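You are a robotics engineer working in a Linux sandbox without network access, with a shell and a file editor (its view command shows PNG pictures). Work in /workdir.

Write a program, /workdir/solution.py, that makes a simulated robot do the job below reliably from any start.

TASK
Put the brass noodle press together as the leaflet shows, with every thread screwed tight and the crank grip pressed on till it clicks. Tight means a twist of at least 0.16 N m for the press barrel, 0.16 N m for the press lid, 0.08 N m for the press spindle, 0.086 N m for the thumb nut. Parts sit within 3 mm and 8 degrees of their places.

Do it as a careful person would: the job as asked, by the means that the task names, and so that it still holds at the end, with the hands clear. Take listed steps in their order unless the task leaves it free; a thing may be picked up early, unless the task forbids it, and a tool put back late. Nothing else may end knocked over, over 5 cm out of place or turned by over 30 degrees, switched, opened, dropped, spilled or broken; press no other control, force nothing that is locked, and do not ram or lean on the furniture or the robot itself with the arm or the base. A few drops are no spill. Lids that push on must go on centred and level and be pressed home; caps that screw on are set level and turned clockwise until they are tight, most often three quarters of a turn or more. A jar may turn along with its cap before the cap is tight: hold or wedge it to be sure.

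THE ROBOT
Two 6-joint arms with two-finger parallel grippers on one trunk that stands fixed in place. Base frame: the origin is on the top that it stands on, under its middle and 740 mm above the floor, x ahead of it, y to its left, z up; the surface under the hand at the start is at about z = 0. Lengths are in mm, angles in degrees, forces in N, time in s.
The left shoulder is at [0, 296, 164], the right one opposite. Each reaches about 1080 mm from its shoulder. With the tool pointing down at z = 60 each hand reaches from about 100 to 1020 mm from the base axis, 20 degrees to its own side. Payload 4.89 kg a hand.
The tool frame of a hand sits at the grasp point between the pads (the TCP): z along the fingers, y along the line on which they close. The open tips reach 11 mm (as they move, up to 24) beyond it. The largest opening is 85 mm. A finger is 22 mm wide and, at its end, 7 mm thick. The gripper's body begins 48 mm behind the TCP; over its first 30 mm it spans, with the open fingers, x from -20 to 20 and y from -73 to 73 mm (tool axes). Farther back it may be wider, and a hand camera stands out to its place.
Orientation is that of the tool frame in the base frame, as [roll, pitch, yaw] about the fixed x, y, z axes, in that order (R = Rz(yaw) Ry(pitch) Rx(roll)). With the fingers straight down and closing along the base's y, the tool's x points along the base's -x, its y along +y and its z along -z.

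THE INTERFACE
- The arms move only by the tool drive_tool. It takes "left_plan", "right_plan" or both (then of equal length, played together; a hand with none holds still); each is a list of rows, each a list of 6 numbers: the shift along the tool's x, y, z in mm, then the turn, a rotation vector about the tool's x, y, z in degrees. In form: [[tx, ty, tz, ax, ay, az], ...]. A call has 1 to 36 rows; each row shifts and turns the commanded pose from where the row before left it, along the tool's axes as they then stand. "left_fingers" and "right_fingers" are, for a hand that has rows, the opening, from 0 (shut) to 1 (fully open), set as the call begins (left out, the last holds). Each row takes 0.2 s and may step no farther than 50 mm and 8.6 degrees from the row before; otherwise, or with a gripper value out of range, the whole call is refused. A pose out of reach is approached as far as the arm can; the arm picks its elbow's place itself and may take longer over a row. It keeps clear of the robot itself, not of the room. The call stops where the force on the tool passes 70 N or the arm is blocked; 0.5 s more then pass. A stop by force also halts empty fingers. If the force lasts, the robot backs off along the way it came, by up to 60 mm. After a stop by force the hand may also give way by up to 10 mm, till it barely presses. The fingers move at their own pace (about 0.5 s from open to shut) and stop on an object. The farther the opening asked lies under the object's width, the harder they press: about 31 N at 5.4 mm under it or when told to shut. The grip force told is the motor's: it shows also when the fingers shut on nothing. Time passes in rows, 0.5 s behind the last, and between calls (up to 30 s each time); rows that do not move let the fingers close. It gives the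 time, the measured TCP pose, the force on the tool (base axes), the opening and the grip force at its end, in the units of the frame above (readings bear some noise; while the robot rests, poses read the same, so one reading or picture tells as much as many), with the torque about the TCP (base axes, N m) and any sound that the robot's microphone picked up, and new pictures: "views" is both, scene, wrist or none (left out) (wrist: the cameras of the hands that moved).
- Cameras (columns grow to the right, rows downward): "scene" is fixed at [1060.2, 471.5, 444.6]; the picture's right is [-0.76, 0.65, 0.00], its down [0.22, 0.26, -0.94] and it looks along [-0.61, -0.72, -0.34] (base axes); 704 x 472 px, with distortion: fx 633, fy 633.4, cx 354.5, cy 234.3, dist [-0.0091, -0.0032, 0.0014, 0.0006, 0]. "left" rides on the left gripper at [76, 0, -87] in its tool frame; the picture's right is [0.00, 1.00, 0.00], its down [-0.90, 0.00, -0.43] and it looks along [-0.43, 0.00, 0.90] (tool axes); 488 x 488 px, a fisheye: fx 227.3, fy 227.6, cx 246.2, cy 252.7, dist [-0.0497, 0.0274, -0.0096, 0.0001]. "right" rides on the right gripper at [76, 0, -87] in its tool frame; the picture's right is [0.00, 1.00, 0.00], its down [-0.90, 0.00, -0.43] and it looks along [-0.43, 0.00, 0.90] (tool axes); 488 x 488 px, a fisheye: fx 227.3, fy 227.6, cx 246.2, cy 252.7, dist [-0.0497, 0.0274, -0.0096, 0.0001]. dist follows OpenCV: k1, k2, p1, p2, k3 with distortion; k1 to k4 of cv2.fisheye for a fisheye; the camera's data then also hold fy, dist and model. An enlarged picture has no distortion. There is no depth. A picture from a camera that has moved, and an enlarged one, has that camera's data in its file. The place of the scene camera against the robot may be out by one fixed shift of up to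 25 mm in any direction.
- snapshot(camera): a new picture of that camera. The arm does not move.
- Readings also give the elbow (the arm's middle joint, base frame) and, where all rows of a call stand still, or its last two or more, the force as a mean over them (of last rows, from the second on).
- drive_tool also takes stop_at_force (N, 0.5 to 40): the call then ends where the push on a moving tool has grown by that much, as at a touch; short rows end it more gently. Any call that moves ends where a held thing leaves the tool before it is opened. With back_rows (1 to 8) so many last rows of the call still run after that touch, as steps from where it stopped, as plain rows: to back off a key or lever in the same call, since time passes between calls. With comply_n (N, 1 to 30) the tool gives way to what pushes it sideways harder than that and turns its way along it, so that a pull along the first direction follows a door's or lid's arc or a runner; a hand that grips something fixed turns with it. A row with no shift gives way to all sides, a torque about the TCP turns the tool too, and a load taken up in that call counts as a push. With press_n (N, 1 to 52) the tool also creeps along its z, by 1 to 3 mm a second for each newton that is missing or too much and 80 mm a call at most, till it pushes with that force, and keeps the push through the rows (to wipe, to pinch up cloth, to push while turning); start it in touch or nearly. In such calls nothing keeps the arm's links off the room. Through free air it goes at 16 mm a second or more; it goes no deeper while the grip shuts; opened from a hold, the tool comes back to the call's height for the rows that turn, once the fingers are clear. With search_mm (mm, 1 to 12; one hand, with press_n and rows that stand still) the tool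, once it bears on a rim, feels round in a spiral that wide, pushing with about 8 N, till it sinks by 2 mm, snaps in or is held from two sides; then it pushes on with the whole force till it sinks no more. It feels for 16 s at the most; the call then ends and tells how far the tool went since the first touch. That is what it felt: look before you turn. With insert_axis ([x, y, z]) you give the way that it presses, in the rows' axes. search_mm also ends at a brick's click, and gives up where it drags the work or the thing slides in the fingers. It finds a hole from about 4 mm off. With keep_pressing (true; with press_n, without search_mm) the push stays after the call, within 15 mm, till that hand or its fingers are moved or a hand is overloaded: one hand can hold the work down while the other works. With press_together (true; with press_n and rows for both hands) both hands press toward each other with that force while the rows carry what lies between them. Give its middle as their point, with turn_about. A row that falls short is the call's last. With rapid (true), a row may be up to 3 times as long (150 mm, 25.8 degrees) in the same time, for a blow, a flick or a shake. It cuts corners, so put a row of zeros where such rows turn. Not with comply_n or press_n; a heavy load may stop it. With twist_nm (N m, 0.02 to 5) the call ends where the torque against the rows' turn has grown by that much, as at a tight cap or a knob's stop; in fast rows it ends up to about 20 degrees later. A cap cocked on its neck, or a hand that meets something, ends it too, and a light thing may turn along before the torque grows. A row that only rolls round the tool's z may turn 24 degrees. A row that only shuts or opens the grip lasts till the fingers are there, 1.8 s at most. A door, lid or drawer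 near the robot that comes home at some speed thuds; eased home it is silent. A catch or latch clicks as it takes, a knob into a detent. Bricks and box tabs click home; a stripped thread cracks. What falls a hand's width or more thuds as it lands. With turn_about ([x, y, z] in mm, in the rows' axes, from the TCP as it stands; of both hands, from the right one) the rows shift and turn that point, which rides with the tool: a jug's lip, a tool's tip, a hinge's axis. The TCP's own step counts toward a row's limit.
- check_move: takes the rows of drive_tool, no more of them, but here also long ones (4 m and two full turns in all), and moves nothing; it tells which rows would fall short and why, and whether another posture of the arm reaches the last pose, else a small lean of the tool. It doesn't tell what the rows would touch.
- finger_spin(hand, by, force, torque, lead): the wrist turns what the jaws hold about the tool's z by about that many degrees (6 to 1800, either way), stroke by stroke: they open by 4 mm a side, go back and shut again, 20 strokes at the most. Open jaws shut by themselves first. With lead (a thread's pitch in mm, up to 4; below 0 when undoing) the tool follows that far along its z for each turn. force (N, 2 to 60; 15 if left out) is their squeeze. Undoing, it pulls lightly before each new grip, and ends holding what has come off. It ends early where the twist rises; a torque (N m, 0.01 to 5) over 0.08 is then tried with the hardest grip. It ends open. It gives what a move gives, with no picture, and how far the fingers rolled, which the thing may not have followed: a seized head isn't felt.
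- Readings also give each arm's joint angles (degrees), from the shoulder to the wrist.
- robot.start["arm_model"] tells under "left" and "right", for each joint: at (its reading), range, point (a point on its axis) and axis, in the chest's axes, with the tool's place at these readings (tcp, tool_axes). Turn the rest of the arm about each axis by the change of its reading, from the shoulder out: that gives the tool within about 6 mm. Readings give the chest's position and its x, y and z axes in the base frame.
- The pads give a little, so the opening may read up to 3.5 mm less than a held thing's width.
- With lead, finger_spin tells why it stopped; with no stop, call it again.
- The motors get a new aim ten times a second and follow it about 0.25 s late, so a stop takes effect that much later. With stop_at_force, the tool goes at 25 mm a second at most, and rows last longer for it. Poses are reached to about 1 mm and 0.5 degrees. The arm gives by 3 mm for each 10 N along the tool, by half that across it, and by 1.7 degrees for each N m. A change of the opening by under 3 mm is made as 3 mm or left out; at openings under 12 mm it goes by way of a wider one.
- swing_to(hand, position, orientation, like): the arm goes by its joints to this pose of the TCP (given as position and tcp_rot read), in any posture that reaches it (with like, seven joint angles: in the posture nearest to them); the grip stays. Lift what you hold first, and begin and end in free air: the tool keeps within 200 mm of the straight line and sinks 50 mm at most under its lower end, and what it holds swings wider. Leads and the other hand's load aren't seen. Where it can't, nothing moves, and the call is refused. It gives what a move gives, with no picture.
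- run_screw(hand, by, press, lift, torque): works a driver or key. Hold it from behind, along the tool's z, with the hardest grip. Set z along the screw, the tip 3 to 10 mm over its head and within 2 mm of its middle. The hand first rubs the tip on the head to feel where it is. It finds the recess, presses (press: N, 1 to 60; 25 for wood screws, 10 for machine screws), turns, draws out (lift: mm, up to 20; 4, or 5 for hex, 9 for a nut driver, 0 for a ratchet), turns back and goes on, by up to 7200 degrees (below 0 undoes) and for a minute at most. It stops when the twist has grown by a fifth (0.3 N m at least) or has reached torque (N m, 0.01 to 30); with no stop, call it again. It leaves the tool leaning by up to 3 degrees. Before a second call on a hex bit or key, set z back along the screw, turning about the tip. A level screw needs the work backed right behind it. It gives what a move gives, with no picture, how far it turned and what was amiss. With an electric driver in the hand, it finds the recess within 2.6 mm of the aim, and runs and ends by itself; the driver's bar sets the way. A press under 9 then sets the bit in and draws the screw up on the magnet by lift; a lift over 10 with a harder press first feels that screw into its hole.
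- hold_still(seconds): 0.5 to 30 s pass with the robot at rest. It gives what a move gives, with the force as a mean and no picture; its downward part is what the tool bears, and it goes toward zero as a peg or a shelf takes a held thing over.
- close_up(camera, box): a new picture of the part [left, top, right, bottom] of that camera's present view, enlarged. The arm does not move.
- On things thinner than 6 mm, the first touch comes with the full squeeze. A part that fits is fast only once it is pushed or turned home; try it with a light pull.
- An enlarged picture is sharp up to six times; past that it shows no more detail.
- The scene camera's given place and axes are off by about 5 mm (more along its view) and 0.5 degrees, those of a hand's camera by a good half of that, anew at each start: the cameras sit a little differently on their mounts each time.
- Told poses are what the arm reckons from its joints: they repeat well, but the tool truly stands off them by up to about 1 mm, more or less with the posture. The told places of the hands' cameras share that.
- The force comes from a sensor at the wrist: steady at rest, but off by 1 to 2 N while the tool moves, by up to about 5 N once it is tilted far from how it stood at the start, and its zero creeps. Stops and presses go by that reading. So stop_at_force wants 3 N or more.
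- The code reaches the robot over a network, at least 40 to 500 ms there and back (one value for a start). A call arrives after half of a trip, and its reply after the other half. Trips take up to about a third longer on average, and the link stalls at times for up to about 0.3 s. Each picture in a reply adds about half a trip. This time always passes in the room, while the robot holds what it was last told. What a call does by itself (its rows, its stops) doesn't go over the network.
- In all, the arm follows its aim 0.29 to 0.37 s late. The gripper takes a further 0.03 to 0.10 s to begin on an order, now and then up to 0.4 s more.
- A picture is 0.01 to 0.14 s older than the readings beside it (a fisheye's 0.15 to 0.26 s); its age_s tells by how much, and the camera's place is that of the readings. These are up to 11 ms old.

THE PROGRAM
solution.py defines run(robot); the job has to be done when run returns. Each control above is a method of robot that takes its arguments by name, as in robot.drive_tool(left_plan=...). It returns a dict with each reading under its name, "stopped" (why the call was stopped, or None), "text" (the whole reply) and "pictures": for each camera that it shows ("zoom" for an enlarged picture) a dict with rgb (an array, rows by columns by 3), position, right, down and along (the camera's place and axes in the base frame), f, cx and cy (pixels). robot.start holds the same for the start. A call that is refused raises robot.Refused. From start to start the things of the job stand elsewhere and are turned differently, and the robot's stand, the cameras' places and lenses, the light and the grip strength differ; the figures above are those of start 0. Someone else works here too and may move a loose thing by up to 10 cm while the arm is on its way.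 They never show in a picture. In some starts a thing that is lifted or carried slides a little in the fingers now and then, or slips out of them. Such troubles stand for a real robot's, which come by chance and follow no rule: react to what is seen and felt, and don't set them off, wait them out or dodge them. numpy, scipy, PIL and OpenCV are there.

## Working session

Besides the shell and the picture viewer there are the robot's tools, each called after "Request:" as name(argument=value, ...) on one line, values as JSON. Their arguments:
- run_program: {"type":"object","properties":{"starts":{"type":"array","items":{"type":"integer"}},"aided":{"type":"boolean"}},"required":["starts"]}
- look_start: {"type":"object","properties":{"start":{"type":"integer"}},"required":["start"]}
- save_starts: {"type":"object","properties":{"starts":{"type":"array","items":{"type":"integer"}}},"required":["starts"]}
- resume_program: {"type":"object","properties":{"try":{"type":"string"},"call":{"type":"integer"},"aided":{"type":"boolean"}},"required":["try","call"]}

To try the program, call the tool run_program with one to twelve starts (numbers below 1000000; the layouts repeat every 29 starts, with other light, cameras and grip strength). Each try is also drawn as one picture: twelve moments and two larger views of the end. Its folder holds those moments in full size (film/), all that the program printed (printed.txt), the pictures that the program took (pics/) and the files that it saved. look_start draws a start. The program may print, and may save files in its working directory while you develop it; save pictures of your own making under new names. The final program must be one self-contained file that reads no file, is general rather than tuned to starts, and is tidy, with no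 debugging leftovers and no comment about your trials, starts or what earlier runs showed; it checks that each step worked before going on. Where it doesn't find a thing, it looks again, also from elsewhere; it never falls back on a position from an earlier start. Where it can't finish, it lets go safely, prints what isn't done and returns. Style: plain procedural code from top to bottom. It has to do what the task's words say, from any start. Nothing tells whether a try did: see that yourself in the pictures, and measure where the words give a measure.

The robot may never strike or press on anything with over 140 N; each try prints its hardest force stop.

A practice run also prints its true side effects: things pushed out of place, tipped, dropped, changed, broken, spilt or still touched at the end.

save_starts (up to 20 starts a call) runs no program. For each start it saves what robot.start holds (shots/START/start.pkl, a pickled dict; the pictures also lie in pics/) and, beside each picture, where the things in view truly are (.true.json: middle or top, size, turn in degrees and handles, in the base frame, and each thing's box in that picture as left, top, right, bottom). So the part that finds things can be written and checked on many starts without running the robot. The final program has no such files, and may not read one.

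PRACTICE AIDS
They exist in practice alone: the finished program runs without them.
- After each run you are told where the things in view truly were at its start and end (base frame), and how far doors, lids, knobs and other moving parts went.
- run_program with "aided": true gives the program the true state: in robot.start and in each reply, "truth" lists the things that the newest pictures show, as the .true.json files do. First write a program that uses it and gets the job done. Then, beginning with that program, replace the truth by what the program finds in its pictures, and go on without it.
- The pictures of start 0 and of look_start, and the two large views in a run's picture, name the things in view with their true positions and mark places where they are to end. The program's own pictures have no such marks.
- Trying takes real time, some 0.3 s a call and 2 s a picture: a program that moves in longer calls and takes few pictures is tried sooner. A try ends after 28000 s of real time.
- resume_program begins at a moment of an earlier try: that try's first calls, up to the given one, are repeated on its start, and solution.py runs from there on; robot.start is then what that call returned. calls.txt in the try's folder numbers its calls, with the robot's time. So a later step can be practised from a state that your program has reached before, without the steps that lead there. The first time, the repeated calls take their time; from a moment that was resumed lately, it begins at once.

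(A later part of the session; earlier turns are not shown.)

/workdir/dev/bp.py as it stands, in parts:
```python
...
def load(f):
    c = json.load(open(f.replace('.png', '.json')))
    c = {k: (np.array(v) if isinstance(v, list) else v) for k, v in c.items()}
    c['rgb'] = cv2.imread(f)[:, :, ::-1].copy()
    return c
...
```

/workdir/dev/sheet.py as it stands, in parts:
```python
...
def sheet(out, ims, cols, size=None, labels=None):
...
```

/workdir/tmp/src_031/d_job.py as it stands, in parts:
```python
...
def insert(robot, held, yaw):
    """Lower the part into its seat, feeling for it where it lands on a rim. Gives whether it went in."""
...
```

Request:
run_program(starts=[20,21,22,23,24,25,26,27,28,74,78,84], aided=false)

```text
start 20: the program ran to its end; ended at 91 s after 84 calls; force stops 0; side effects: none; picture: runs/032_start20/film.png
truly, at the start (base frame, mm): noodle die middle [730.0, -224.0, 18.0], turned -150.0 degrees; press piston middle [606.0, -470.0, 42.0], turned 124.0 degrees; press crank middle [635.0, 31.0, 36.0], turned 90.0 degrees; press barrel middle [483.0, -305.0, 55.0], turned -9.0 degrees; press lid middle [425.0, -442.0, 26.0], turned 74.0 degrees; press spindle middle [452.0, 105.0, 42.0], turned -72.0 degrees; thumb nut middle [573.0, 108.0, 20.0], turned -31.0 degrees; crank grip middle [498.0, 102.0, 32.0], turned -100.0 degrees; press stand middle [565.0, -160.0, 40.0], turned 90.0 degrees; tambi press work board middle [555.0, -160.0, 20.0], turned 90.0 degrees; tambi press leaflet middle [214.0, -121.0, 133.0], turned 85.0 degrees; maize cup middle [280.0, -680.0, 168.0], turned -90.0 degrees
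truly, at the end (base frame, mm): noodle die middle [730.0, -224.0, 18.0], turned -150.0 degrees; press piston middle [606.0, -470.0, 42.0], turned 124.0 degrees; press crank middle [635.0, 31.0, 36.0], turned 90.0 degrees; press barrel middle [483.0, -305.0, 55.0], turned -9.0 degrees; press lid middle [425.0, -442.0, 26.0], turned 74.0 degrees; press spindle middle [452.0, 105.0, 42.0], turned -72.0 degrees; thumb nut middle [573.0, 108.0, 20.0], turned -31.0 degrees; crank grip middle [498.0, 102.0, 32.0], turned -100.0 degrees; press stand middle [565.0, -160.0, 40.0], turned 90.0 degrees; tambi press work board middle [555.0, -160.0, 20.0], turned 90.0 degrees
Not fitted: die, barrel, piston, lid, spindle, crank, nut, grip

start 21: the program ran to its end; ended at 622 s after 302 calls; force stops 0; side effects: none; picture: runs/032_start21/film.png
truly, at the start (base frame, mm): noodle die middle [604.0, -316.0, 20.0], turned 110.0 degrees; press piston middle [493.0, -498.0, 42.0], turned 112.0 degrees; press crank middle [635.0, 31.0, 36.0], turned 90.0 degrees; press barrel middle [715.0, -118.0, 55.0], turned 13.0 degrees; press lid middle [707.0, -301.0, 26.0], turned 77.0 degrees; press spindle middle [521.0, -345.0, 42.0], turned -56.0 degrees; thumb nut middle [597.0, 107.0, 20.0], turned -79.0 degrees; crank grip middle [525.0, 68.0, 32.0], turned 1.0 degrees; press stand middle [565.0, -160.0, 40.0], turned 90.0 degrees; tambi press work board middle [555.0, -160.0, 20.0], turned 90.0 degrees
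truly, at the end (base frame, mm): noodle die middle [565.0, -160.0, 70.0], turned 126.0 degrees; press piston middle [565.0, -160.0, 108.0], turned 153.0 degrees; press crank middle [565.0, -129.0, 194.0], turned 90.0 degrees; press barrel middle [565.0, -160.0, 105.0], turned -10.0 degrees; press lid middle [565.0, -160.0, 151.0], turned -111.0 degrees; press spindle middle [565.0, -160.0, 170.0], turned 90.0 degrees; thumb nut middle [565.0, -160.0, 196.0], turned -32.0 degrees; crank grip middle [565.0, -96.0, 208.0], turned 47.0 degrees; press stand middle [565.0, -160.0, 40.0], turned 90.0 degrees; tambi press work board middle [555.0, -160.0, 20.0], turned 90.0 degrees; tambi press leaflet middle [244.0, -190.0, 133.0], turned 93.0 degrees
The press is assembled.

start 22: the program ran to its end; ended at 563 s after 316 calls; force stops 0; side effects: tambi press leaflet is still touched; picture: runs/032_start22/film.png
truly, at the start (base frame, mm): noodle die middle [588.0, 22.0, 20.0], turned 27.0 degrees; press piston middle [518.0, -286.0, 42.0], turned 123.0 degrees; press crank middle [356.0, 188.0, 36.0], turned 135.0 degrees; press barrel middle [478.0, -214.0, 55.0], turned -58.0 degrees; press lid middle [680.0, -111.0, 26.0], turned 63.0 degrees; press spindle middle [507.0, 73.0, 42.0], turned -149.0 degrees; thumb nut middle [294.0, 124.0, 20.0], turned -52.0 degrees; crank grip middle [291.0, 194.0, 32.0], turned 134.0 degrees; press stand middle [442.0, 4.0, 40.0], turned 135.0 degrees; tambi press work board middle [435.0, -4.0, 20.0], turned 135.0 degrees; maize cup middle [608.0, -566.0, 168.0], turned -45.0 degrees; tambi press leaflet middle [191.0, -233.0, 133.0], turned 123.0 degrees
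truly, at the end (base frame, mm): noodle die middle [442.0, 4.0, 70.0], turned 18.0 degrees; press piston middle [443.0, 4.0, 108.0], turned 136.0 degrees; press crank middle [421.0, 27.0, 194.0], turned 132.0 degrees; press barrel middle [442.0, 4.0, 105.0], turned -69.0 degrees; press lid middle [442.0, 4.0, 151.0], turned -143.0 degrees; press spindle middle [442.0, 4.0, 170.0], turned -47.0 degrees; thumb nut middle [442.0, 4.0, 196.0], turned 29.0 degrees; crank grip middle [399.0, 51.0, 208.0], turned 122.0 degrees; maize cup middle [608.0, -566.0, 168.0], turned -45.0 degrees; press stand middle [442.0, 4.0, 40.0], turned 135.0 degrees; bean cup middle [502.0, -672.0, 168.0], turned -45.0 degrees; tambi press work board middle [435.0, -3.0, 20.0], turned 135.0 degrees; groundnut cup middle [714.0, -658.0, 168.0], turned -45.0 degrees; tambi press leaflet middle [198.0, -229.0, 133.0], turned 123.0 degrees; flour cup middle [608.0, -764.0, 168.0], turned -45.0 degrees
The press is assembled.

start 23: the program ran to its end; ended at 578 s after 335 calls; force stops 0; side effects: none; picture: runs/032_start23/film.png
truly, at the start (base frame, mm): noodle die middle [544.0, -228.0, 20.0], turned 87.0 degrees; press piston middle [747.0, -132.0, 42.0], turned 27.0 degrees; press crank middle [427.0, 118.0, 36.0], turned 135.0 degrees; press barrel middle [457.0, -168.0, 55.0], turned 46.0 degrees; press lid middle [631.0, -33.0, 26.0], turned -58.0 degrees; press spindle middle [286.0, 146.0, 42.0], turned -147.0 degrees; thumb nut middle [313.0, 48.0, 20.0], turned 144.0 degrees; crank grip middle [404.0, 60.0, 32.0], turned -97.0 degrees; maize cup middle [679.0, -636.0, 168.0], turned -45.0 degrees; press stand middle [513.0, -67.0, 40.0], turned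 135.0 degrees; tambi press work board middle [506.0, -74.0, 20.0], turned 135.0 degrees; groundnut cup middle [785.0, -728.0, 168.0], turned -45.0 degrees; bean cup middle [573.0, -742.0, 168.0], turned -45.0 degrees; tambi press leaflet middle [287.0, -342.0, 133.0], turned 118.0 degrees
truly, at the end (base frame, mm): noodle die middle [512.0, -67.0, 70.0], turned 104.0 degrees; press piston middle [513.0, -67.0, 108.0], turned 39.0 degrees; press crank middle [492.0, -44.0, 194.0], turned 132.0 degrees; press barrel middle [513.0, -67.0, 105.0], turned 37.0 degrees; press lid middle [513.0, -67.0, 152.0], turned 75.0 degrees; press spindle middle [513.0, -67.0, 170.0], turned 43.0 degrees; thumb nut middle [513.0, -67.0, 196.0], turned -140.0 degrees; crank grip middle [470.0, -20.0, 208.0], turned -107.0 degrees; press stand middle [513.0, -67.0, 40.0], turned 135.0 degrees; tambi press work board middle [506.0, -74.0, 20.0], turned 135.0 degrees; tambi press leaflet middle [287.0, -342.0, 133.0], turned 118.0 degrees
The press is assembled.

start 24: the program ran to its end; ended at 534 s after 308 calls; force stops 0; side effects: none; picture: runs/032_start24/film.png
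truly, at the start (base frame, mm): noodle die middle [712.0, -256.0, 20.0], turned 175.0 degrees; press piston middle [723.0, -355.0, 42.0], turned -99.0 degrees; press crank middle [635.0, 31.0, 36.0], turned 90.0 degrees; press barrel middle [527.0, -488.0, 55.0], turned -10.0 degrees; press lid middle [473.0, -401.0, 26.0], turned 85.0 degrees; press spindle middle [662.0, -43.0, 42.0], turned -35.0 degrees; thumb nut middle [538.0, 43.0, 20.0], turned -109.0 degrees; crank grip middle [598.0, 2.0, 32.0], turned -17.0 degrees; tambi press leaflet middle [247.0, -113.0, 133.0], turned 95.0 degrees; maize cup middle [280.0, -680.0, 168.0], turned -90.0 degrees; press stand middle [565.0, -160.0, 40.0], turned 90.0 degrees; tambi press work board middle [555.0, -160.0, 20.0], turned 90.0 degrees
truly, at the end (base frame, mm): noodle die middle [566.0, -160.0, 70.0], turned -175.0 degrees; press piston middle [566.0, -160.0, 108.0], turned -80.0 degrees; press crank middle [565.0, -129.0, 194.0], turned 90.0 degrees; press barrel middle [565.0, -160.0, 105.0], turned 6.0 degrees; press lid middle [565.0, -160.0, 151.0], turned -87.0 degrees; press spindle middle [565.0, -160.0, 170.0], turned 91.0 degrees; thumb nut middle [565.0, -160.0, 196.0], turned -89.0 degrees; crank grip middle [565.0, -96.0, 208.0], turned -24.0 degrees; press stand middle [565.0, -160.0, 40.0], turned 90.0 degrees; tambi press work board middle [555.0, -160.0, 20.0], turned 90.0 degrees; tambi press leaflet middle [247.0, -113.0, 133.0], turned 95.0 degrees
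The press is assembled.

start 25: the program ran to its end; ended at 659 s after 334 calls; force stops 0; side effects: none; picture: runs/032_start25/film.png
truly, at the start (base frame, mm): noodle die middle [647.0, -410.0, 20.0], turned 0.0 degrees; press piston middle [472.0, -460.0, 42.0], turned 140.0 degrees; press crank middle [635.0, 31.0, 36.0], turned 90.0 degrees; press barrel middle [518.0, -279.0, 55.0], turned -79.0 degrees; press lid middle [423.0, -152.0, 26.0], turned -65.0 degrees; press spindle middle [719.0, 84.0, 42.0], turned -67.0 degrees; thumb nut middle [567.0, 92.0, 20.0], turned 99.0 degrees; crank grip middle [534.0, 3.0, 32.0], turned 117.0 degrees; press stand middle [565.0, -160.0, 40.0], turned 90.0 degrees; tambi press work board middle [555.0, -160.0, 20.0], turned 90.0 degrees; maize cup middle [280.0, -680.0, 168.0], turned -90.0 degrees
truly, at the end (base frame, mm): noodle die middle [564.0, -160.0, 70.0], turned 26.0 degrees; press piston middle [564.0, -160.0, 108.0], turned 178.0 degrees; press crank middle [565.0, -128.0, 194.0], turned 89.0 degrees; press barrel middle [564.0, -160.0, 105.0], turned -90.0 degrees; press lid middle [564.0, -160.0, 151.0], turned 83.0 degrees; press spindle middle [564.0, -160.0, 170.0], turned 0.0 degrees; thumb nut middle [564.0, -160.0, 196.0], turned -138.0 degrees; crank grip middle [565.0, -96.0, 208.0], turned 103.0 degrees; press stand middle [564.0, -160.0, 40.0], turned 90.0 degrees; tambi press work board middle [555.0, -160.0, 20.0], turned 90.0 degrees; tambi press leaflet middle [239.0, -120.0, 133.0], turned 93.0 degrees
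The press is assembled.

start 26: the program ran to its end; ended at 603 s after 335 calls; force stops 0; side effects: none; picture: runs/032_start26/film.png
truly, at the start (base frame, mm): noodle die middle [715.0, -426.0, 20.0], turned 62.0 degrees; press piston middle [612.0, -317.0, 42.0], turned -16.0 degrees; press crank middle [635.0, 31.0, 36.0], turned 90.0 degrees; press barrel middle [428.0, -168.0, 55.0], turned 132.0 degrees; press lid middle [435.0, -318.0, 26.0], turned -32.0 degrees; press spindle middle [462.0, 174.0, 42.0], turned 111.0 degrees; thumb nut middle [561.0, 25.0, 20.0], turned 96.0 degrees; crank grip middle [512.0, 101.0, 32.0], turned 117.0 degrees; tambi press leaflet middle [208.0, -149.0, 133.0], turned 95.0 degrees; press stand middle [565.0, -160.0, 40.0], turned 90.0 degrees; tambi press work board middle [555.0, -160.0, 20.0], turned 90.0 degrees; maize cup middle [280.0, -680.0, 168.0], turned -90.0 degrees
truly, at the end (base frame, mm): noodle die middle [566.0, -159.0, 70.0], turned 85.0 degrees; press piston middle [566.0, -159.0, 108.0], turned 1.0 degrees; press crank middle [565.0, -128.0, 194.0], turned 90.0 degrees; press barrel middle [565.0, -160.0, 105.0], turned 106.0 degrees; press lid middle [565.0, -160.0, 151.0], turned 144.0 degrees; press spindle middle [565.0, -160.0, 170.0], turned -180.0 degrees; thumb nut middle [565.0, -160.0, 196.0], turned -137.0 degrees; crank grip middle [565.0, -96.0, 208.0], turned 99.0 degrees; press stand middle [565.0, -160.0, 40.0], turned 90.0 degrees; tambi press work board middle [555.0, -160.0, 20.0], turned 90.0 degrees; tambi press leaflet middle [221.0, -148.0, 133.0], turned 97.0 degrees
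The press is assembled.

start 27: the program ran to its end; ended at 649 s after 354 calls; force stops 0; side effects: none; picture: runs/032_start27/film.png
truly, at the start (base frame, mm): noodle die middle [678.0, -209.0, 20.0], turned 104.0 degrees; press piston middle [642.0, -345.0, 42.0], turned 103.0 degrees; press crank middle [635.0, -19.0, 36.0], turned 90.0 degrees; press barrel middle [476.0, -525.0, 55.0], turned -1.0 degrees; press lid middle [472.0, -447.0, 26.0], turned 7.0 degrees; press spindle middle [438.0, -84.0, 42.0], turned 21.0 degrees; thumb nut middle [589.0, 68.0, 20.0], turned 148.0 degrees; crank grip middle [591.0, -15.0, 32.0], turned -90.0 degrees; press stand middle [565.0, -210.0, 40.0], turned 90.0 degrees; tambi press work board middle [555.0, -210.0, 20.0], turned 90.0 degrees
truly, at the end (base frame, mm): noodle die middle [566.0, -209.0, 70.0], turned 106.0 degrees; press piston middle [566.0, -209.0, 108.0], turned 118.0 degrees; press crank middle [567.0, -178.0, 194.0], turned 88.0 degrees; press barrel middle [566.0, -209.0, 105.0], turned 0.0 degrees; press lid middle [566.0, -209.0, 151.0], turned -158.0 degrees; press spindle middle [566.0, -209.0, 170.0], turned 89.0 degrees; thumb nut middle [566.0, -209.0, 196.0], turned -138.0 degrees; crank grip middle [568.0, -146.0, 208.0], turned -100.0 degrees; press stand middle [566.0, -209.0, 40.0], turned 90.0 degrees; tambi press work board middle [555.0, -210.0, 20.0], turned 90.0 degrees; tambi press leaflet middle [242.0, -237.0, 133.0], turned 98.0 degrees
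The press is assembled.

start 28: the program ran to its end; ended at 733 s after 392 calls; force stops 0; side effects: none; picture: runs/032_start28/film.png
truly, at the start (base frame, mm): noodle die middle [687.0, -230.0, 20.0], turned 155.0 degrees; press piston middle [416.0, -375.0, 42.0], turned -71.0 degrees; press crank middle [635.0, 31.0, 36.0], turned 90.0 degrees; press barrel middle [708.0, -48.0, 55.0], turned -21.0 degrees; press lid middle [444.0, -289.0, 26.0], turned 136.0 degrees; press spindle middle [696.0, -136.0, 42.0], turned -159.0 degrees; thumb nut middle [546.0, 49.0, 20.0], turned -174.0 degrees; crank grip middle [545.0, 120.0, 32.0], turned 90.0 degrees; tambi press leaflet middle [212.0, -157.0, 133.0], turned 89.0 degrees; press stand middle [565.0, -160.0, 40.0], turned 90.0 degrees; tambi press work board middle [555.0, -160.0, 20.0], turned 90.0 degrees; maize cup middle [280.0, -680.0, 168.0], turned -90.0 degrees
truly, at the end (base frame, mm): noodle die middle [565.0, -160.0, 70.0], turned 171.0 degrees; press piston middle [565.0, -160.0, 108.0], turned -43.0 degrees; press crank middle [567.0, -129.0, 194.0], turned 87.0 degrees; press barrel middle [565.0, -160.0, 105.0], turned -54.0 degrees; press lid middle [565.0, -160.0, 151.0], turned -63.0 degrees; press spindle middle [565.0, -160.0, 170.0], turned -2.0 degrees; thumb nut middle [565.0, -160.0, 196.0], turned -174.0 degrees; crank grip middle [568.0, -97.0, 208.0], turned 43.0 degrees; press stand middle [565.0, -160.0, 40.0], turned 90.0 degrees; tambi press work board middle [555.0, -160.0, 20.0], turned 90.0 degrees; tambi press leaflet middle [221.0, -160.0, 133.0], turned 91.0 degrees
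The press is assembled.

start 74: the program ran to its end; ended at 665 s after 363 calls; force stops 0; side effects: none; picture: runs/032_start74/film.png
truly, at the start (base frame, mm): noodle die middle [600.0, -276.0, 20.0], turned -2.0 degrees; press piston middle [688.0, -391.0, 42.0], turned -64.0 degrees; press crank middle [635.0, 31.0, 36.0], turned 90.0 degrees; press barrel middle [693.0, -99.0, 55.0], turned 124.0 degrees; press lid middle [685.0, -201.0, 26.0], turned 100.0 degrees; press spindle middle [532.0, -46.0, 42.0], turned 167.0 degrees; thumb nut middle [564.0, 41.0, 20.0], turned -85.0 degrees; crank grip middle [504.0, 111.0, 32.0], turned 16.0 degrees; press stand middle [565.0, -160.0, 40.0], turned 90.0 degrees; tambi press work board middle [555.0, -160.0, 20.0], turned 90.0 degrees; tambi press leaflet middle [218.0, -136.0, 133.0], turned 87.0 degrees; maize cup middle [280.0, -680.0, 168.0], turned -90.0 degrees
truly, at the end (base frame, mm): noodle die middle [564.0, -161.0, 70.0], turned 49.0 degrees; press piston middle [565.0, -161.0, 108.0], turned -49.0 degrees; press crank middle [564.0, -129.0, 194.0], turned 89.0 degrees; press barrel middle [564.0, -160.0, 105.0], turned 98.0 degrees; press lid middle [564.0, -160.0, 151.0], turned -91.0 degrees; press spindle middle [564.0, -160.0, 170.0], turned -90.0 degrees; thumb nut middle [564.0, -160.0, 196.0], turned 42.0 degrees; crank grip middle [565.0, -97.0, 208.0], turned -3.0 degrees; press stand middle [564.0, -160.0, 40.0], turned 90.0 degrees; tambi press work board middle [555.0, -160.0, 20.0], turned 90.0 degrees; tambi press leaflet middle [220.0, -136.0, 133.0], turned 87.0 degrees
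The press is assembled.

start 78: the program ran to its end; ended at 101 s after 80 calls; force stops 0; side effects: none; picture: runs/032_start78/film.png
truly, at the start (base frame, mm): noodle die middle [730.0, -224.0, 18.0], turned -150.0 degrees; press piston middle [606.0, -470.0, 42.0], turned 124.0 degrees; press crank middle [635.0, 31.0, 36.0], turned 90.0 degrees; press barrel middle [483.0, -305.0, 55.0], turned -9.0 degrees; press lid middle [425.0, -442.0, 26.0], turned 74.0 degrees; press spindle middle [452.0, 105.0, 42.0], turned -72.0 degrees; thumb nut middle [573.0, 108.0, 20.0], turned -31.0 degrees; crank grip middle [498.0, 102.0, 32.0], turned -100.0 degrees; press stand middle [565.0, -160.0, 40.0], turned 90.0 degrees; tambi press work board middle [555.0, -160.0, 20.0], turned 90.0 degrees; tambi press leaflet middle [214.0, -121.0, 133.0], turned 85.0 degrees; maize cup middle [280.0, -680.0, 168.0], turned -90.0 degrees
truly, at the end (base frame, mm): noodle die middle [730.0, -224.0, 18.0], turned -150.0 degrees; press piston middle [606.0, -470.0, 42.0], turned 124.0 degrees; press crank middle [635.0, 31.0, 36.0], turned 90.0 degrees; press barrel middle [483.0, -305.0, 55.0], turned -9.0 degrees; press lid middle [425.0, -442.0, 26.0], turned 74.0 degrees; press spindle middle [452.0, 105.0, 42.0], turned -72.0 degrees; thumb nut middle [573.0, 108.0, 20.0], turned -31.0 degrees; crank grip middle [498.0, 102.0, 32.0], turned -100.0 degrees; press stand middle [565.0, -160.0, 40.0], turned 90.0 degrees; tambi press work board middle [555.0, -160.0, 20.0], turned 90.0 degrees
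Not fitted: die, barrel, piston, lid, spindle, crank, nut, grip

start 84: the program ran to its end; ended at 618 s after 323 calls; force stops 0; side effects: none; picture: runs/032_start84/film.png
truly, at the start (base frame, mm): noodle die middle [715.0, -426.0, 20.0], turned 62.0 degrees; press piston middle [612.0, -317.0, 42.0], turned -16.0 degrees; press crank middle [635.0, 31.0, 36.0], turned 90.0 degrees; press barrel middle [428.0, -168.0, 55.0], turned 132.0 degrees; press lid middle [435.0, -318.0, 26.0], turned -32.0 degrees; press spindle middle [462.0, 174.0, 42.0], turned 111.0 degrees; thumb nut middle [561.0, 25.0, 20.0], turned 96.0 degrees; crank grip middle [512.0, 101.0, 32.0], turned 117.0 degrees; press stand middle [565.0, -160.0, 40.0], turned 90.0 degrees; tambi press work board middle [555.0, -160.0, 20.0], turned 90.0 degrees; tambi press leaflet middle [208.0, -149.0, 133.0], turned 95.0 degrees; maize cup middle [280.0, -680.0, 168.0], turned -90.0 degrees
truly, at the end (base frame, mm): noodle die middle [565.0, -159.0, 70.0], turned 82.0 degrees; press piston middle [565.0, -159.0, 108.0], turned 1.0 degrees; press crank middle [565.0, -128.0, 194.0], turned 90.0 degrees; press barrel middle [565.0, -160.0, 105.0], turned 55.0 degrees; press lid middle [565.0, -160.0, 151.0], turned 144.0 degrees; press spindle middle [565.0, -160.0, 170.0], turned -179.0 degrees; thumb nut middle [565.0, -160.0, 196.0], turned -138.0 degrees; crank grip middle [565.0, -96.0, 208.0], turned 99.0 degrees; press stand middle [565.0, -160.0, 40.0], turned 90.0 degrees; tambi press work board middle [555.0, -160.0, 20.0], turned 90.0 degrees; tambi press leaflet middle [223.0, -148.0, 133.0], turned 97.0 degrees
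The press is assembled.
```

```bash
cd /workdir && ls runs/032_start20 runs/032_start20/pics | tr '\n' ' ' | cut -c1-1500; echo; cut -c1-110 runs/032_start20/calls.txt | tail -50
```

```text
runs/032_start20: calls.txt film film.png pics printed.txt solution.py  runs/032_start20/pics: 000_left.json 000_left.png 000_right.json 000_right.png 000_scene.json 000_scene.png 006_zoom.json 006_zoom.png 007_right.json 007_right.png 009_zoom.json 009_zoom.png 010_right.json 010_right.png 012_zoom.json 012_zoom.png 015_zoom.json 015_zoom.png 017_zoom.json 017_zoom.png 020_zoom.json 020_zoom.png 021_right.json 021_right.png 024_right.json 024_right.png 025_zoom.json 025_zoom.png 026_zoom.json 026_zoom.png 028_zoom.json 028_zoom.png 029_zoom.json 029_zoom.png 030_zoom.json 030_zoom.png 031_zoom.json 031_zoom.png 032_zoom.json 032_zoom.png 034_zoom.json 034_zoom.png 035_zoom.json 035_zoom.png 037_right.json 037_right.png 038_zoom.json 038_zoom.png 041_right.json 041_right.png 043_right.json 043_right.png 044_zoom.json 044_zoom.png 047_right.json 047_right.png 048_zoom.json 048_zoom.png 049_zoom.json 049_zoom.png 050_zoom.json 050_zoom.png 052_right.json 052_right.png 053_zoom.json 053_zoom.png 054_zoom.json 054_zoom.png 055_zoom.json 055_zoom.png 058_right.json 058_right.png 059_zoom.json 059_zoom.png 061_right.json 061_right.png 063_right.json 063_right.png 066_right.json 066_right.png 068_right.json 068_right.png 071_right.json 071_right.png 072_zoom.json 072_zoom.png 074_right.json 074_right.png 075_zoom.json 075_zoom.png 078_right.json 078_right.png 080_right.json 080_right.png 081_zoom.json 081_zoom.png 084_right.json 084_right.png 085_zoom.json 085_zoom.png 087_right.jso

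35 36.1 s snapshot
36 40.0 s drive_tool
37 40.1 s snapshot
38 40.4 s close_up
39 43.9 s drive_tool
40 44.0 s snapshot
41 44.3 s close_up
42 44.6 s close_up
43 45.0 s close_up
44 47.8 s drive_tool
45 48.0 s snapshot
46 48.2 s close_up
47 48.5 s close_up
48 48.8 s close_up
49 51.5 s drive_tool
50 51.6 s snapshot
51 52.0 s close_up
52 54.0 s drive_tool
53 54.1 s snapshot
54 55.9 s drive_tool
55 56.0 s snapshot
56 59.4 s drive_tool
57 59.5 s snapshot
58 63.3 s drive_tool
59 63.5 s snapshot
60 66.6 s drive_tool
61 66.7 s snapshot
62 67.1 s close_up
63 69.0 s drive_tool
64 69.1 s snapshot
65 69.4 s close_up
66 73.0 s drive_tool
67 73.1 s snapshot
68 77.0 s drive_tool
69 77.1 s snapshot
70 77.4 s close_up
71 80.9 s drive_tool
72 81.0 s snapshot
73 81.3 s close_up
74 84.2 s drive_tool
75 84.4 s snapshot
76 84.7 s close_up
77 85.0 s close_up
78 85.3 s close_up
79 87.9 s drive_tool
80 88.0 s snapshot
81 88.4 s close_up
82 88.8 s close_up
83 89.1 s close_up
84 90.8 s drive_tool
```

View /workdir/runs/032_start20/film.png

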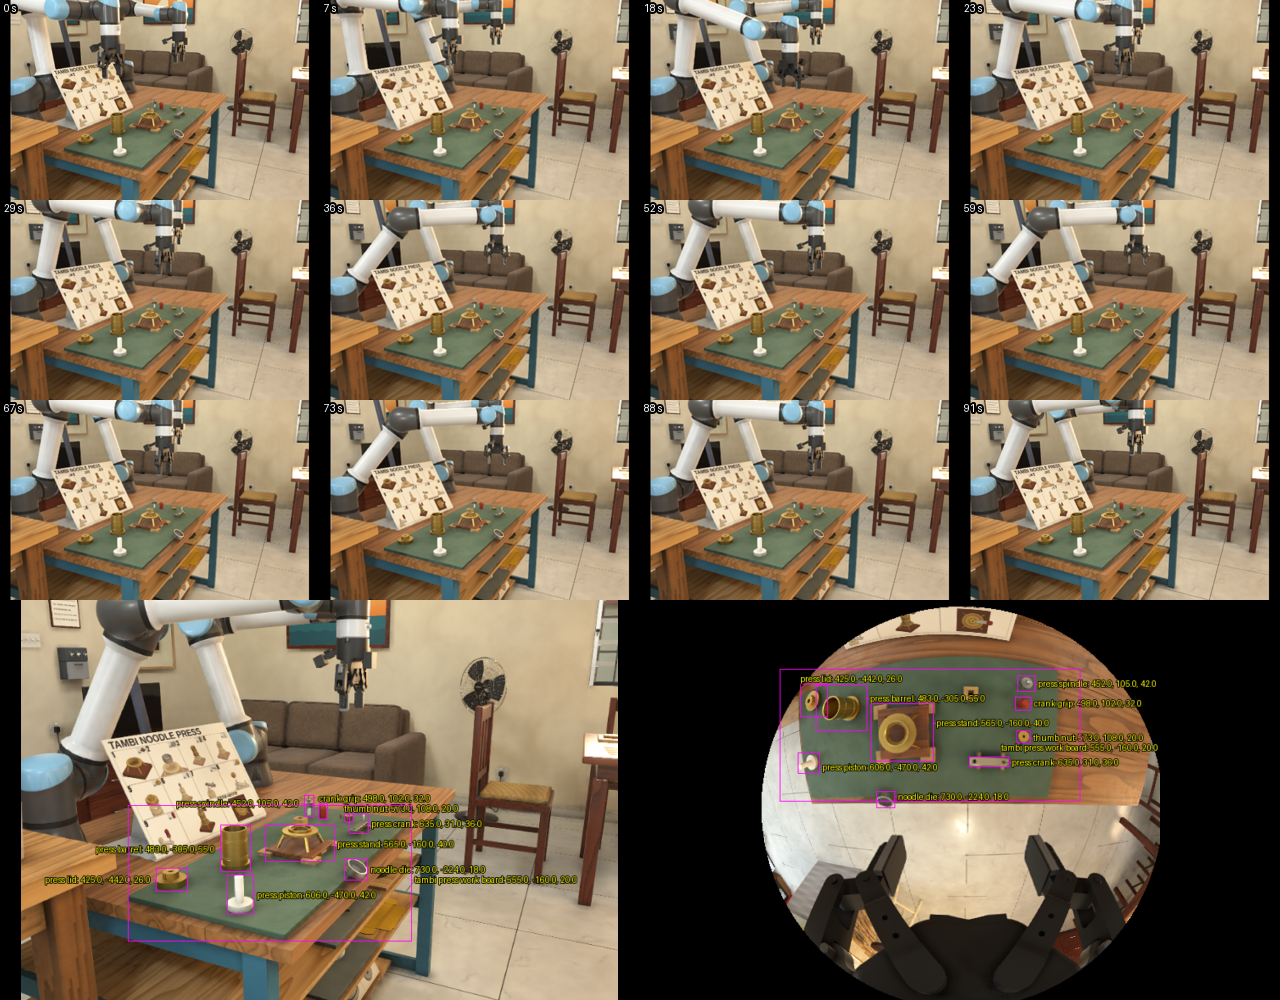

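View /workdir/runs/032_start22/film.png

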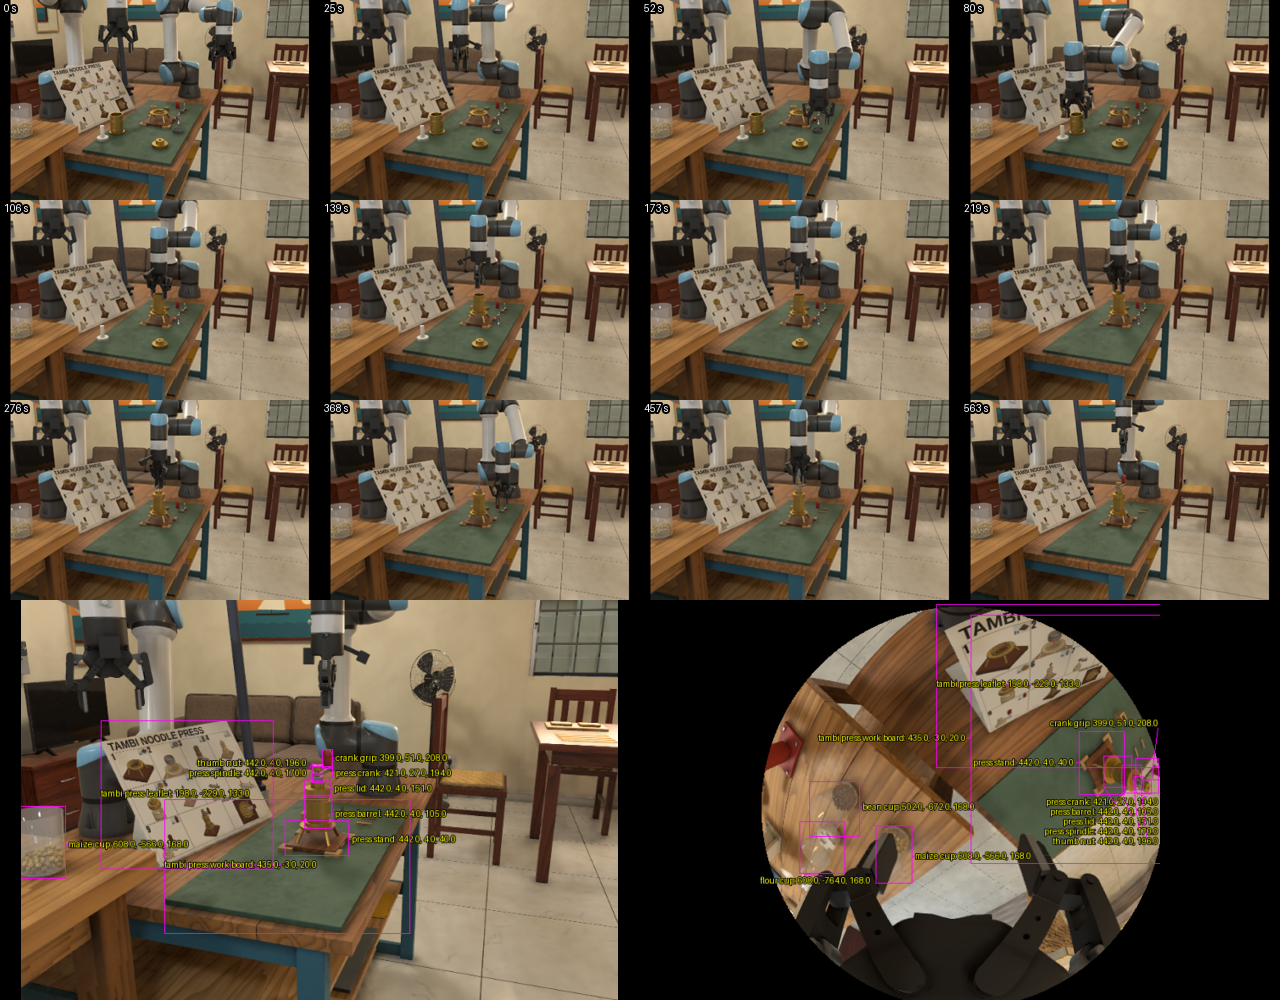

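Request:
save_starts(starts=[20,21,22,23,24,25,26,27,28,51,80])

```text
shots/20: start.pkl, pics/000_scene.true.json, pics/000_right.true.json, pics/000_left.true.json
shots/21: start.pkl, pics/000_scene.true.json, pics/000_right.true.json, pics/000_left.true.json
shots/22: start.pkl, pics/000_scene.true.json, pics/000_right.true.json, pics/000_left.true.json
shots/23: start.pkl, pics/000_scene.true.json, pics/000_right.true.json, pics/000_left.true.json
shots/24: start.pkl, pics/000_scene.true.json, pics/000_right.true.json, pics/000_left.true.json
shots/25: start.pkl, pics/000_scene.true.json, pics/000_right.true.json, pics/000_left.true.json
shots/26: start.pkl, pics/000_scene.true.json, pics/000_right.true.json, pics/000_left.true.json
shots/27: start.pkl, pics/000_scene.true.json, pics/000_right.true.json, pics/000_left.true.json
shots/28: start.pkl, pics/000_scene.true.json, pics/000_right.true.json, pics/000_left.true.json
shots/51: start.pkl, pics/000_scene.true.json, pics/000_right.true.json, pics/000_left.true.json
shots/80: start.pkl, pics/000_scene.true.json, pics/000_right.true.json, pics/000_left.true.json
```

```bash
cd /workdir && ls shots | tr '\n' ' '; cat > tmp/t8.py <<'E'
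import json,glob,pickle,numpy as np,os
def R(a): a=np.radians(a); return np.array([[np.cos(a),-np.sin(a)],[np.sin(a),np.cos(a)]])
for s in sorted(int(x) for x in os.listdir('shots')):
    T={}
    for f in glob.glob(f'shots/{s}/pics/*.true.json'):
        d=json.load(open(f)); d=d if isinstance(d,list) else d.get('things',d)
        for t in d: T[t['name']]=t
    st=pickle.load(open(f'shots/{s}/start.pkl','rb'))
    b=T['tambi press work board']; c=np.array(b['centre'][:2],float); y=b['yaw']
    out=[]
    for k in ('noodle die','press barrel','press piston','press lid','press spindle','thumb nut','crank grip','tambi press leaflet'):
        if k in T:
            u=(np.array(T[k]['centre'][:2])-c)@R(y); out.append('%4d,%4d%s'%(u[0],u[1],'*%d'%T[k]['tilt'] if T[k].get('tilt') else ''))
        else: out.append('    -    ')
    print('%2d'%s,c.astype(int),int(y),'|'.join(out),'L%d R%d'%(st['left_joint angles'][0],st['right_joint angles'][0]))
E
python3 tmp/t8.py
```

```text
0 1 10 11 12 13 14 15 16 17 18 19 2 20 21 22 23 24 25 26 27 28 29 3 30 31 32 33 34 35 36 37 38 4 5 51 6 7 8 80 9  0 [ 555 -160] 90  -66, 140|-174,-102| -61,-153|-247, 118| 328,  42| 221, -13| 280,  10|  29, 320 L25 R-11
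 1 [ 555 -160] 90  131,   3|-282, 122|-105, -12|-331, -14|-116, -65| 210, -11| 202,  46|  35, 327 L14 R-10
 2 [ 555 -160] 90 -313, -89| 148, 134| -46, 135|  48, 102| 370, -19| 220,  20| 273,  46|  51, 310 L17 R-6
 3 [ 555 -160] 90  -68, 153|-135, -88|-201,-169|-258,  76| 285, 119| 272, -42| 161, -25|  23, 340 L23 R6
 4 [ 555 -160] 90 -249, -63|-124,  -5|-217,-166|-205, 108|  34,-121| 259,  23| 258, -18|  28, 302 L18 R-17
 5 [ 555 -160] 90 -201, -86|  14, 150|-257,-165|-304,  59| 134,-125| 169, -22| 191,  56| -31, 323 L24 R-11
 6 [ 555 -160] 90 -348,  51|-262,-157|-209, 152| -54,-163|-118, -64| 171,  40| 253, -39|    -     L20 R-29
 7 [ 555 -160] 90 -174,  34|-252, 117| -48,-148|-173,-142| 298, -93| 262,  56| 179, -27|    -     L17 R-13
 8 [ 555 -160] 90    3, 125|  36,-134|-161, 107|-305, 104| 367,  29| 239, -17| 209,  37|  53, 298 L23 R-8
 9 [ 555 -160] 90 -241, 116|  69,-155|-331, -64|-228, -82| 279,-130| 190, -27| 264, -59|    -     L20 R-24
10 [ 505 -210] 90 -349,  71|-155,-160|-146,  20|-117, 131| 315,  -3| 176, -25| 261,  20|  46, 295 L26 R0
11 [ 555 -160] 90   77,-133| 108, 132|-280, -59|-130, -96| 193, 140| 202,  47| 245, -28|    -     L17 R-4
12 [506 -74] 135 -110,  45|  95,-146|-248,-145|-142,-115|  84, 135| 199,   4| 178,  55| -29, 326 L7 R6
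13 [ 555 -160] 90  -74,-124|-329,  -1|-248, -10|  -6, 139| 161,  99| 190, -30| 263,  -2|  28, 333 L12 R-6
14 [ 505 -160] 90   47, 115| -43, 143|-297, -72|-209,   6|  50,-157| 231, -21| 161, -37|    -     L16 R-5
15 [ 555 -160] 90  126,  -5| -96, 143|  51,-147|-267, -41| 241,  73| 220,  20| 225, -41|    -     L15 R-8
16 [ 555 -160] 90 -116, -45|  61,-138|-231,-133| -40,-130| 114,  23| 201,  -8| 271,  51|  23, 337 L19 R-6
17 [ 555 -160] 90  -53, 118|-207, 119|-262,-142|-179,  19|  16,-141| 174,  10| 279, -57|    -     L16 R-21
18 [ 555 -160] 90   48,-127|-205, -88|-101, 168|-303, -48| 300, -60| 259,   5| 169,  11|  32, 344 L20 R-4
19 [ 555 -160] 90  -56,-145|-130, 107|-206,-148|-281,  76| 192,-163| 163,  12| 280,  10|  30, 297 L30 R-18
20 [ 555 -160] 90  -63,-175*30|-145,  71|-310, -51|-282, 129| 265, 103| 268, -17| 262,  57|  38, 341 L14 R-6
21 [ 555 -160] 90 -156, -49|  42,-160|-338,  61|-141,-152|-185,  33| 267, -41| 228,  30|    -     L19 R-9
22 [435  -4] 135  -89,-126|-178, 118|-258, 140|-248, -97|   3,-105| 190,   9| 241, -38|  10, 334 L-2 R9
23 [506 -74] 135 -135,  82| -31, 101|-211,-129| -59,-117| 311,   0| 222,  50| 166, -22| -34, 344 L15 R-8
24 [ 555 -160] 90  -95,-157|-328,  27|-195,-168|-241,  81| 117,-106| 203,  17| 162, -42|  46, 308 L23 R-20
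25 [ 555 -160] 90 -250, -92|-119,  36|-300,  82|   7, 132| 244,-163| 252, -11| 163,  21|    -     L15 R-12
26 [ 555 -160] 90 -266,-160|  -8, 127|-157, -57|-158, 119| 334,  93| 185,  -5| 261,  43|  10, 347 L22 R-6
27 [ 555 -210] 90    1,-123|-315,  78|-135, -87|-237,  82| 125, 117| 278, -33| 195, -35|    -     L24 R-16
28 [ 555 -160] 90  -69,-132| 112,-153|-215, 139|-129, 110|  24,-141| 209,   9| 280,  10|   2, 343 L17 R-2
29 [ 555 -160] 90  -66, 140|-174,-102| -61,-153|-247, 118| 328,  42| 221, -13| 280,  10|  29, 320 L18 R-16
30 [ 555 -160] 90  131,   3|-282, 122|-105, -12|-331, -14|-116, -65| 210, -11| 202,  46|  35, 327 L18 R-5
31 [ 555 -160] 90 -313, -89| 148, 134| -46, 135|  48, 102| 370, -19| 220,  20| 273,  46|  51, 310 L21 R-16
32 [ 555 -160] 90  -68, 153|-135, -88|-201,-169|-258,  76| 285, 119| 272, -42| 161, -25|  23, 340 L17 R6
33 [ 555 -160] 90 -249, -63|-124,  -5|-217,-166|-205, 108|  34,-121| 259,  23| 258, -18|  28, 302 L23 R-11
34 [ 555 -160] 90 -201, -86|  14, 150|-257,-165|-304,  59| 134,-125| 169, -22| 191,  56| -31, 323 L28 R-9
35 [ 555 -160] 90 -348,  51|-262,-157|-209, 152| -54,-163|-118, -64| 171,  40| 253, -39|    -     L23 R-13
36 [ 555 -160] 90 -174,  34|-252, 117| -48,-148|-173,-142| 298, -93| 262,  56| 179, -27|   5, 322 L24 R-13Traceback (most recent call last):
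  File "/workdir/tmp/t8.py", line 9, in <module>
    b=T['tambi press work board']; c=np.array(b['centre'][:2],float); y=b['yaw']
      ~^^^^^^^^^^^^^^^^^^^^^^^^^^
KeyError: 'tambi press work board'
```

```bash
cd /workdir && cat > tmp/t8.py <<'E'
import json,glob,pickle,numpy as np,os,sys
sys.path.insert(0,'dev'); from sheet import sheet
def R(a): a=np.radians(a); return np.array([[np.cos(a),-np.sin(a)],[np.sin(a),np.cos(a)]])
names={}
for s in sorted(int(x) for x in os.listdir('shots')):
    T={}
    for f in glob.glob(f'shots/{s}/pics/*.true.json'):
        d=json.load(open(f)); d=d if isinstance(d,list) else d.get('things',d)
        for t in d: T[t['name']]=t
    st=pickle.load(open(f'shots/{s}/start.pkl','rb'))
    if 'tambi press work board' not in T: continue
    b=T['tambi press work board']; c=np.array(b['centre'][:2],float); y=b['yaw']
    for k,t in T.items():
        if 'press' not in k and k not in('noodle die','thumb nut','crank grip'): names.setdefault(k,set()).add((*((np.array(t['centre'][:2])-c)@R(y)).round(-1).astype(int).tolist(),str(t.get('foot_top_z')),str(t.get('size'))))
    if s in (0,1,2,10,12,20,22,23,51,80): print(s,'cam',((np.array(st['pictures']['scene']['position'][:2])-c)@R(y)).round(),np.round(st['pictures']['scene']['position'][2]),'L',st['left_position'],st['left_tcp_rot'],'R',st['right_position'])
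for k,v in names.items(): print(k,list(v)[:3])
ims=[];labs=[]
for s in (22,51,80):
    st=pickle.load(open(f'shots/{s}/start.pkl','rb'))
    for k in('scene','left','right'): ims.append(st['pictures'][k]['rgb']); labs.append(f'{s} {k}')
sheet('/workdir/tmp/s.png',ims,3,480,labs)
E
python3 tmp/t8.py
```

```text
0 cam [ 632. -505.] 445.0 L [560.3, 29.5, 347.9] [-179.9, 0.0, -180.0] R [432.5, -357.7, 288.1]
1 cam [ 641. -474.] 356.0 L [539.8, 153.2, 320.9] [180.0, 0.0, -180.0] R [434.4, -355.4, 331.2]
2 cam [1026. -684.] 463.0 L [546.6, 128.2, 319.8] [180.0, 0.0, -180.0] R [554.6, -339.3, 274.3]
10 cam [-790. -264.] 404.0 L [561.3, 17.9, 266.1] [179.8, 0.2, -180.0] R [259.0, -289.1, 338.4]
12 cam [-757. -271.] 429.0 L [658.8, 204.2, 266.0] [-180.0, 0.0, -180.0] R [509.3, -235.3, 314.3]
20 cam [-1051.  -563.] 457.0 L [577.2, 152.1, 283.3] [-179.9, 0.0, -180.0] R [491.7, -337.7, 273.1]
22 cam [-1117.  -391.] 466.0 L [510.6, 305.1, 262.2] [179.9, 0.0, 179.9] R [522.7, -204.0, 363.2]
23 cam [ 419. -733.] 372.0 L [540.7, 150.1, 323.9] [180.0, 0.0, 180.0] R [664.8, -379.5, 311.6]
51 cam [-685. -455.] 491.0 L [505.8, 330.7, 339.3] [180.0, 0.0, 179.9] R [655.7, -245.3, 272.4]
80 cam [ 603. -572.] 342.0 L [550.4, 242.7, 323.1] [180.0, 0.0, -180.0] R [541.1, -149.5, 295.5]
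maize cup [(-520, 280, '[120.0, 215.0]', '[80.0, 76.0, 95.0]'), (-520, 270, '[120.0, 215.0]', '[80.0, 76.0, 95.0]')]
groundnut cup [(-660, 270, '[120.0, 215.0]', '[80.0, 76.0, 95.0]'), (-660, 260, '[120.0, 215.0]', '[80.0, 76.0, 95.0]')]
bean cup [(-520, 420, '[120.0, 215.0]', '[80.0, 76.0, 95.0]')]
```

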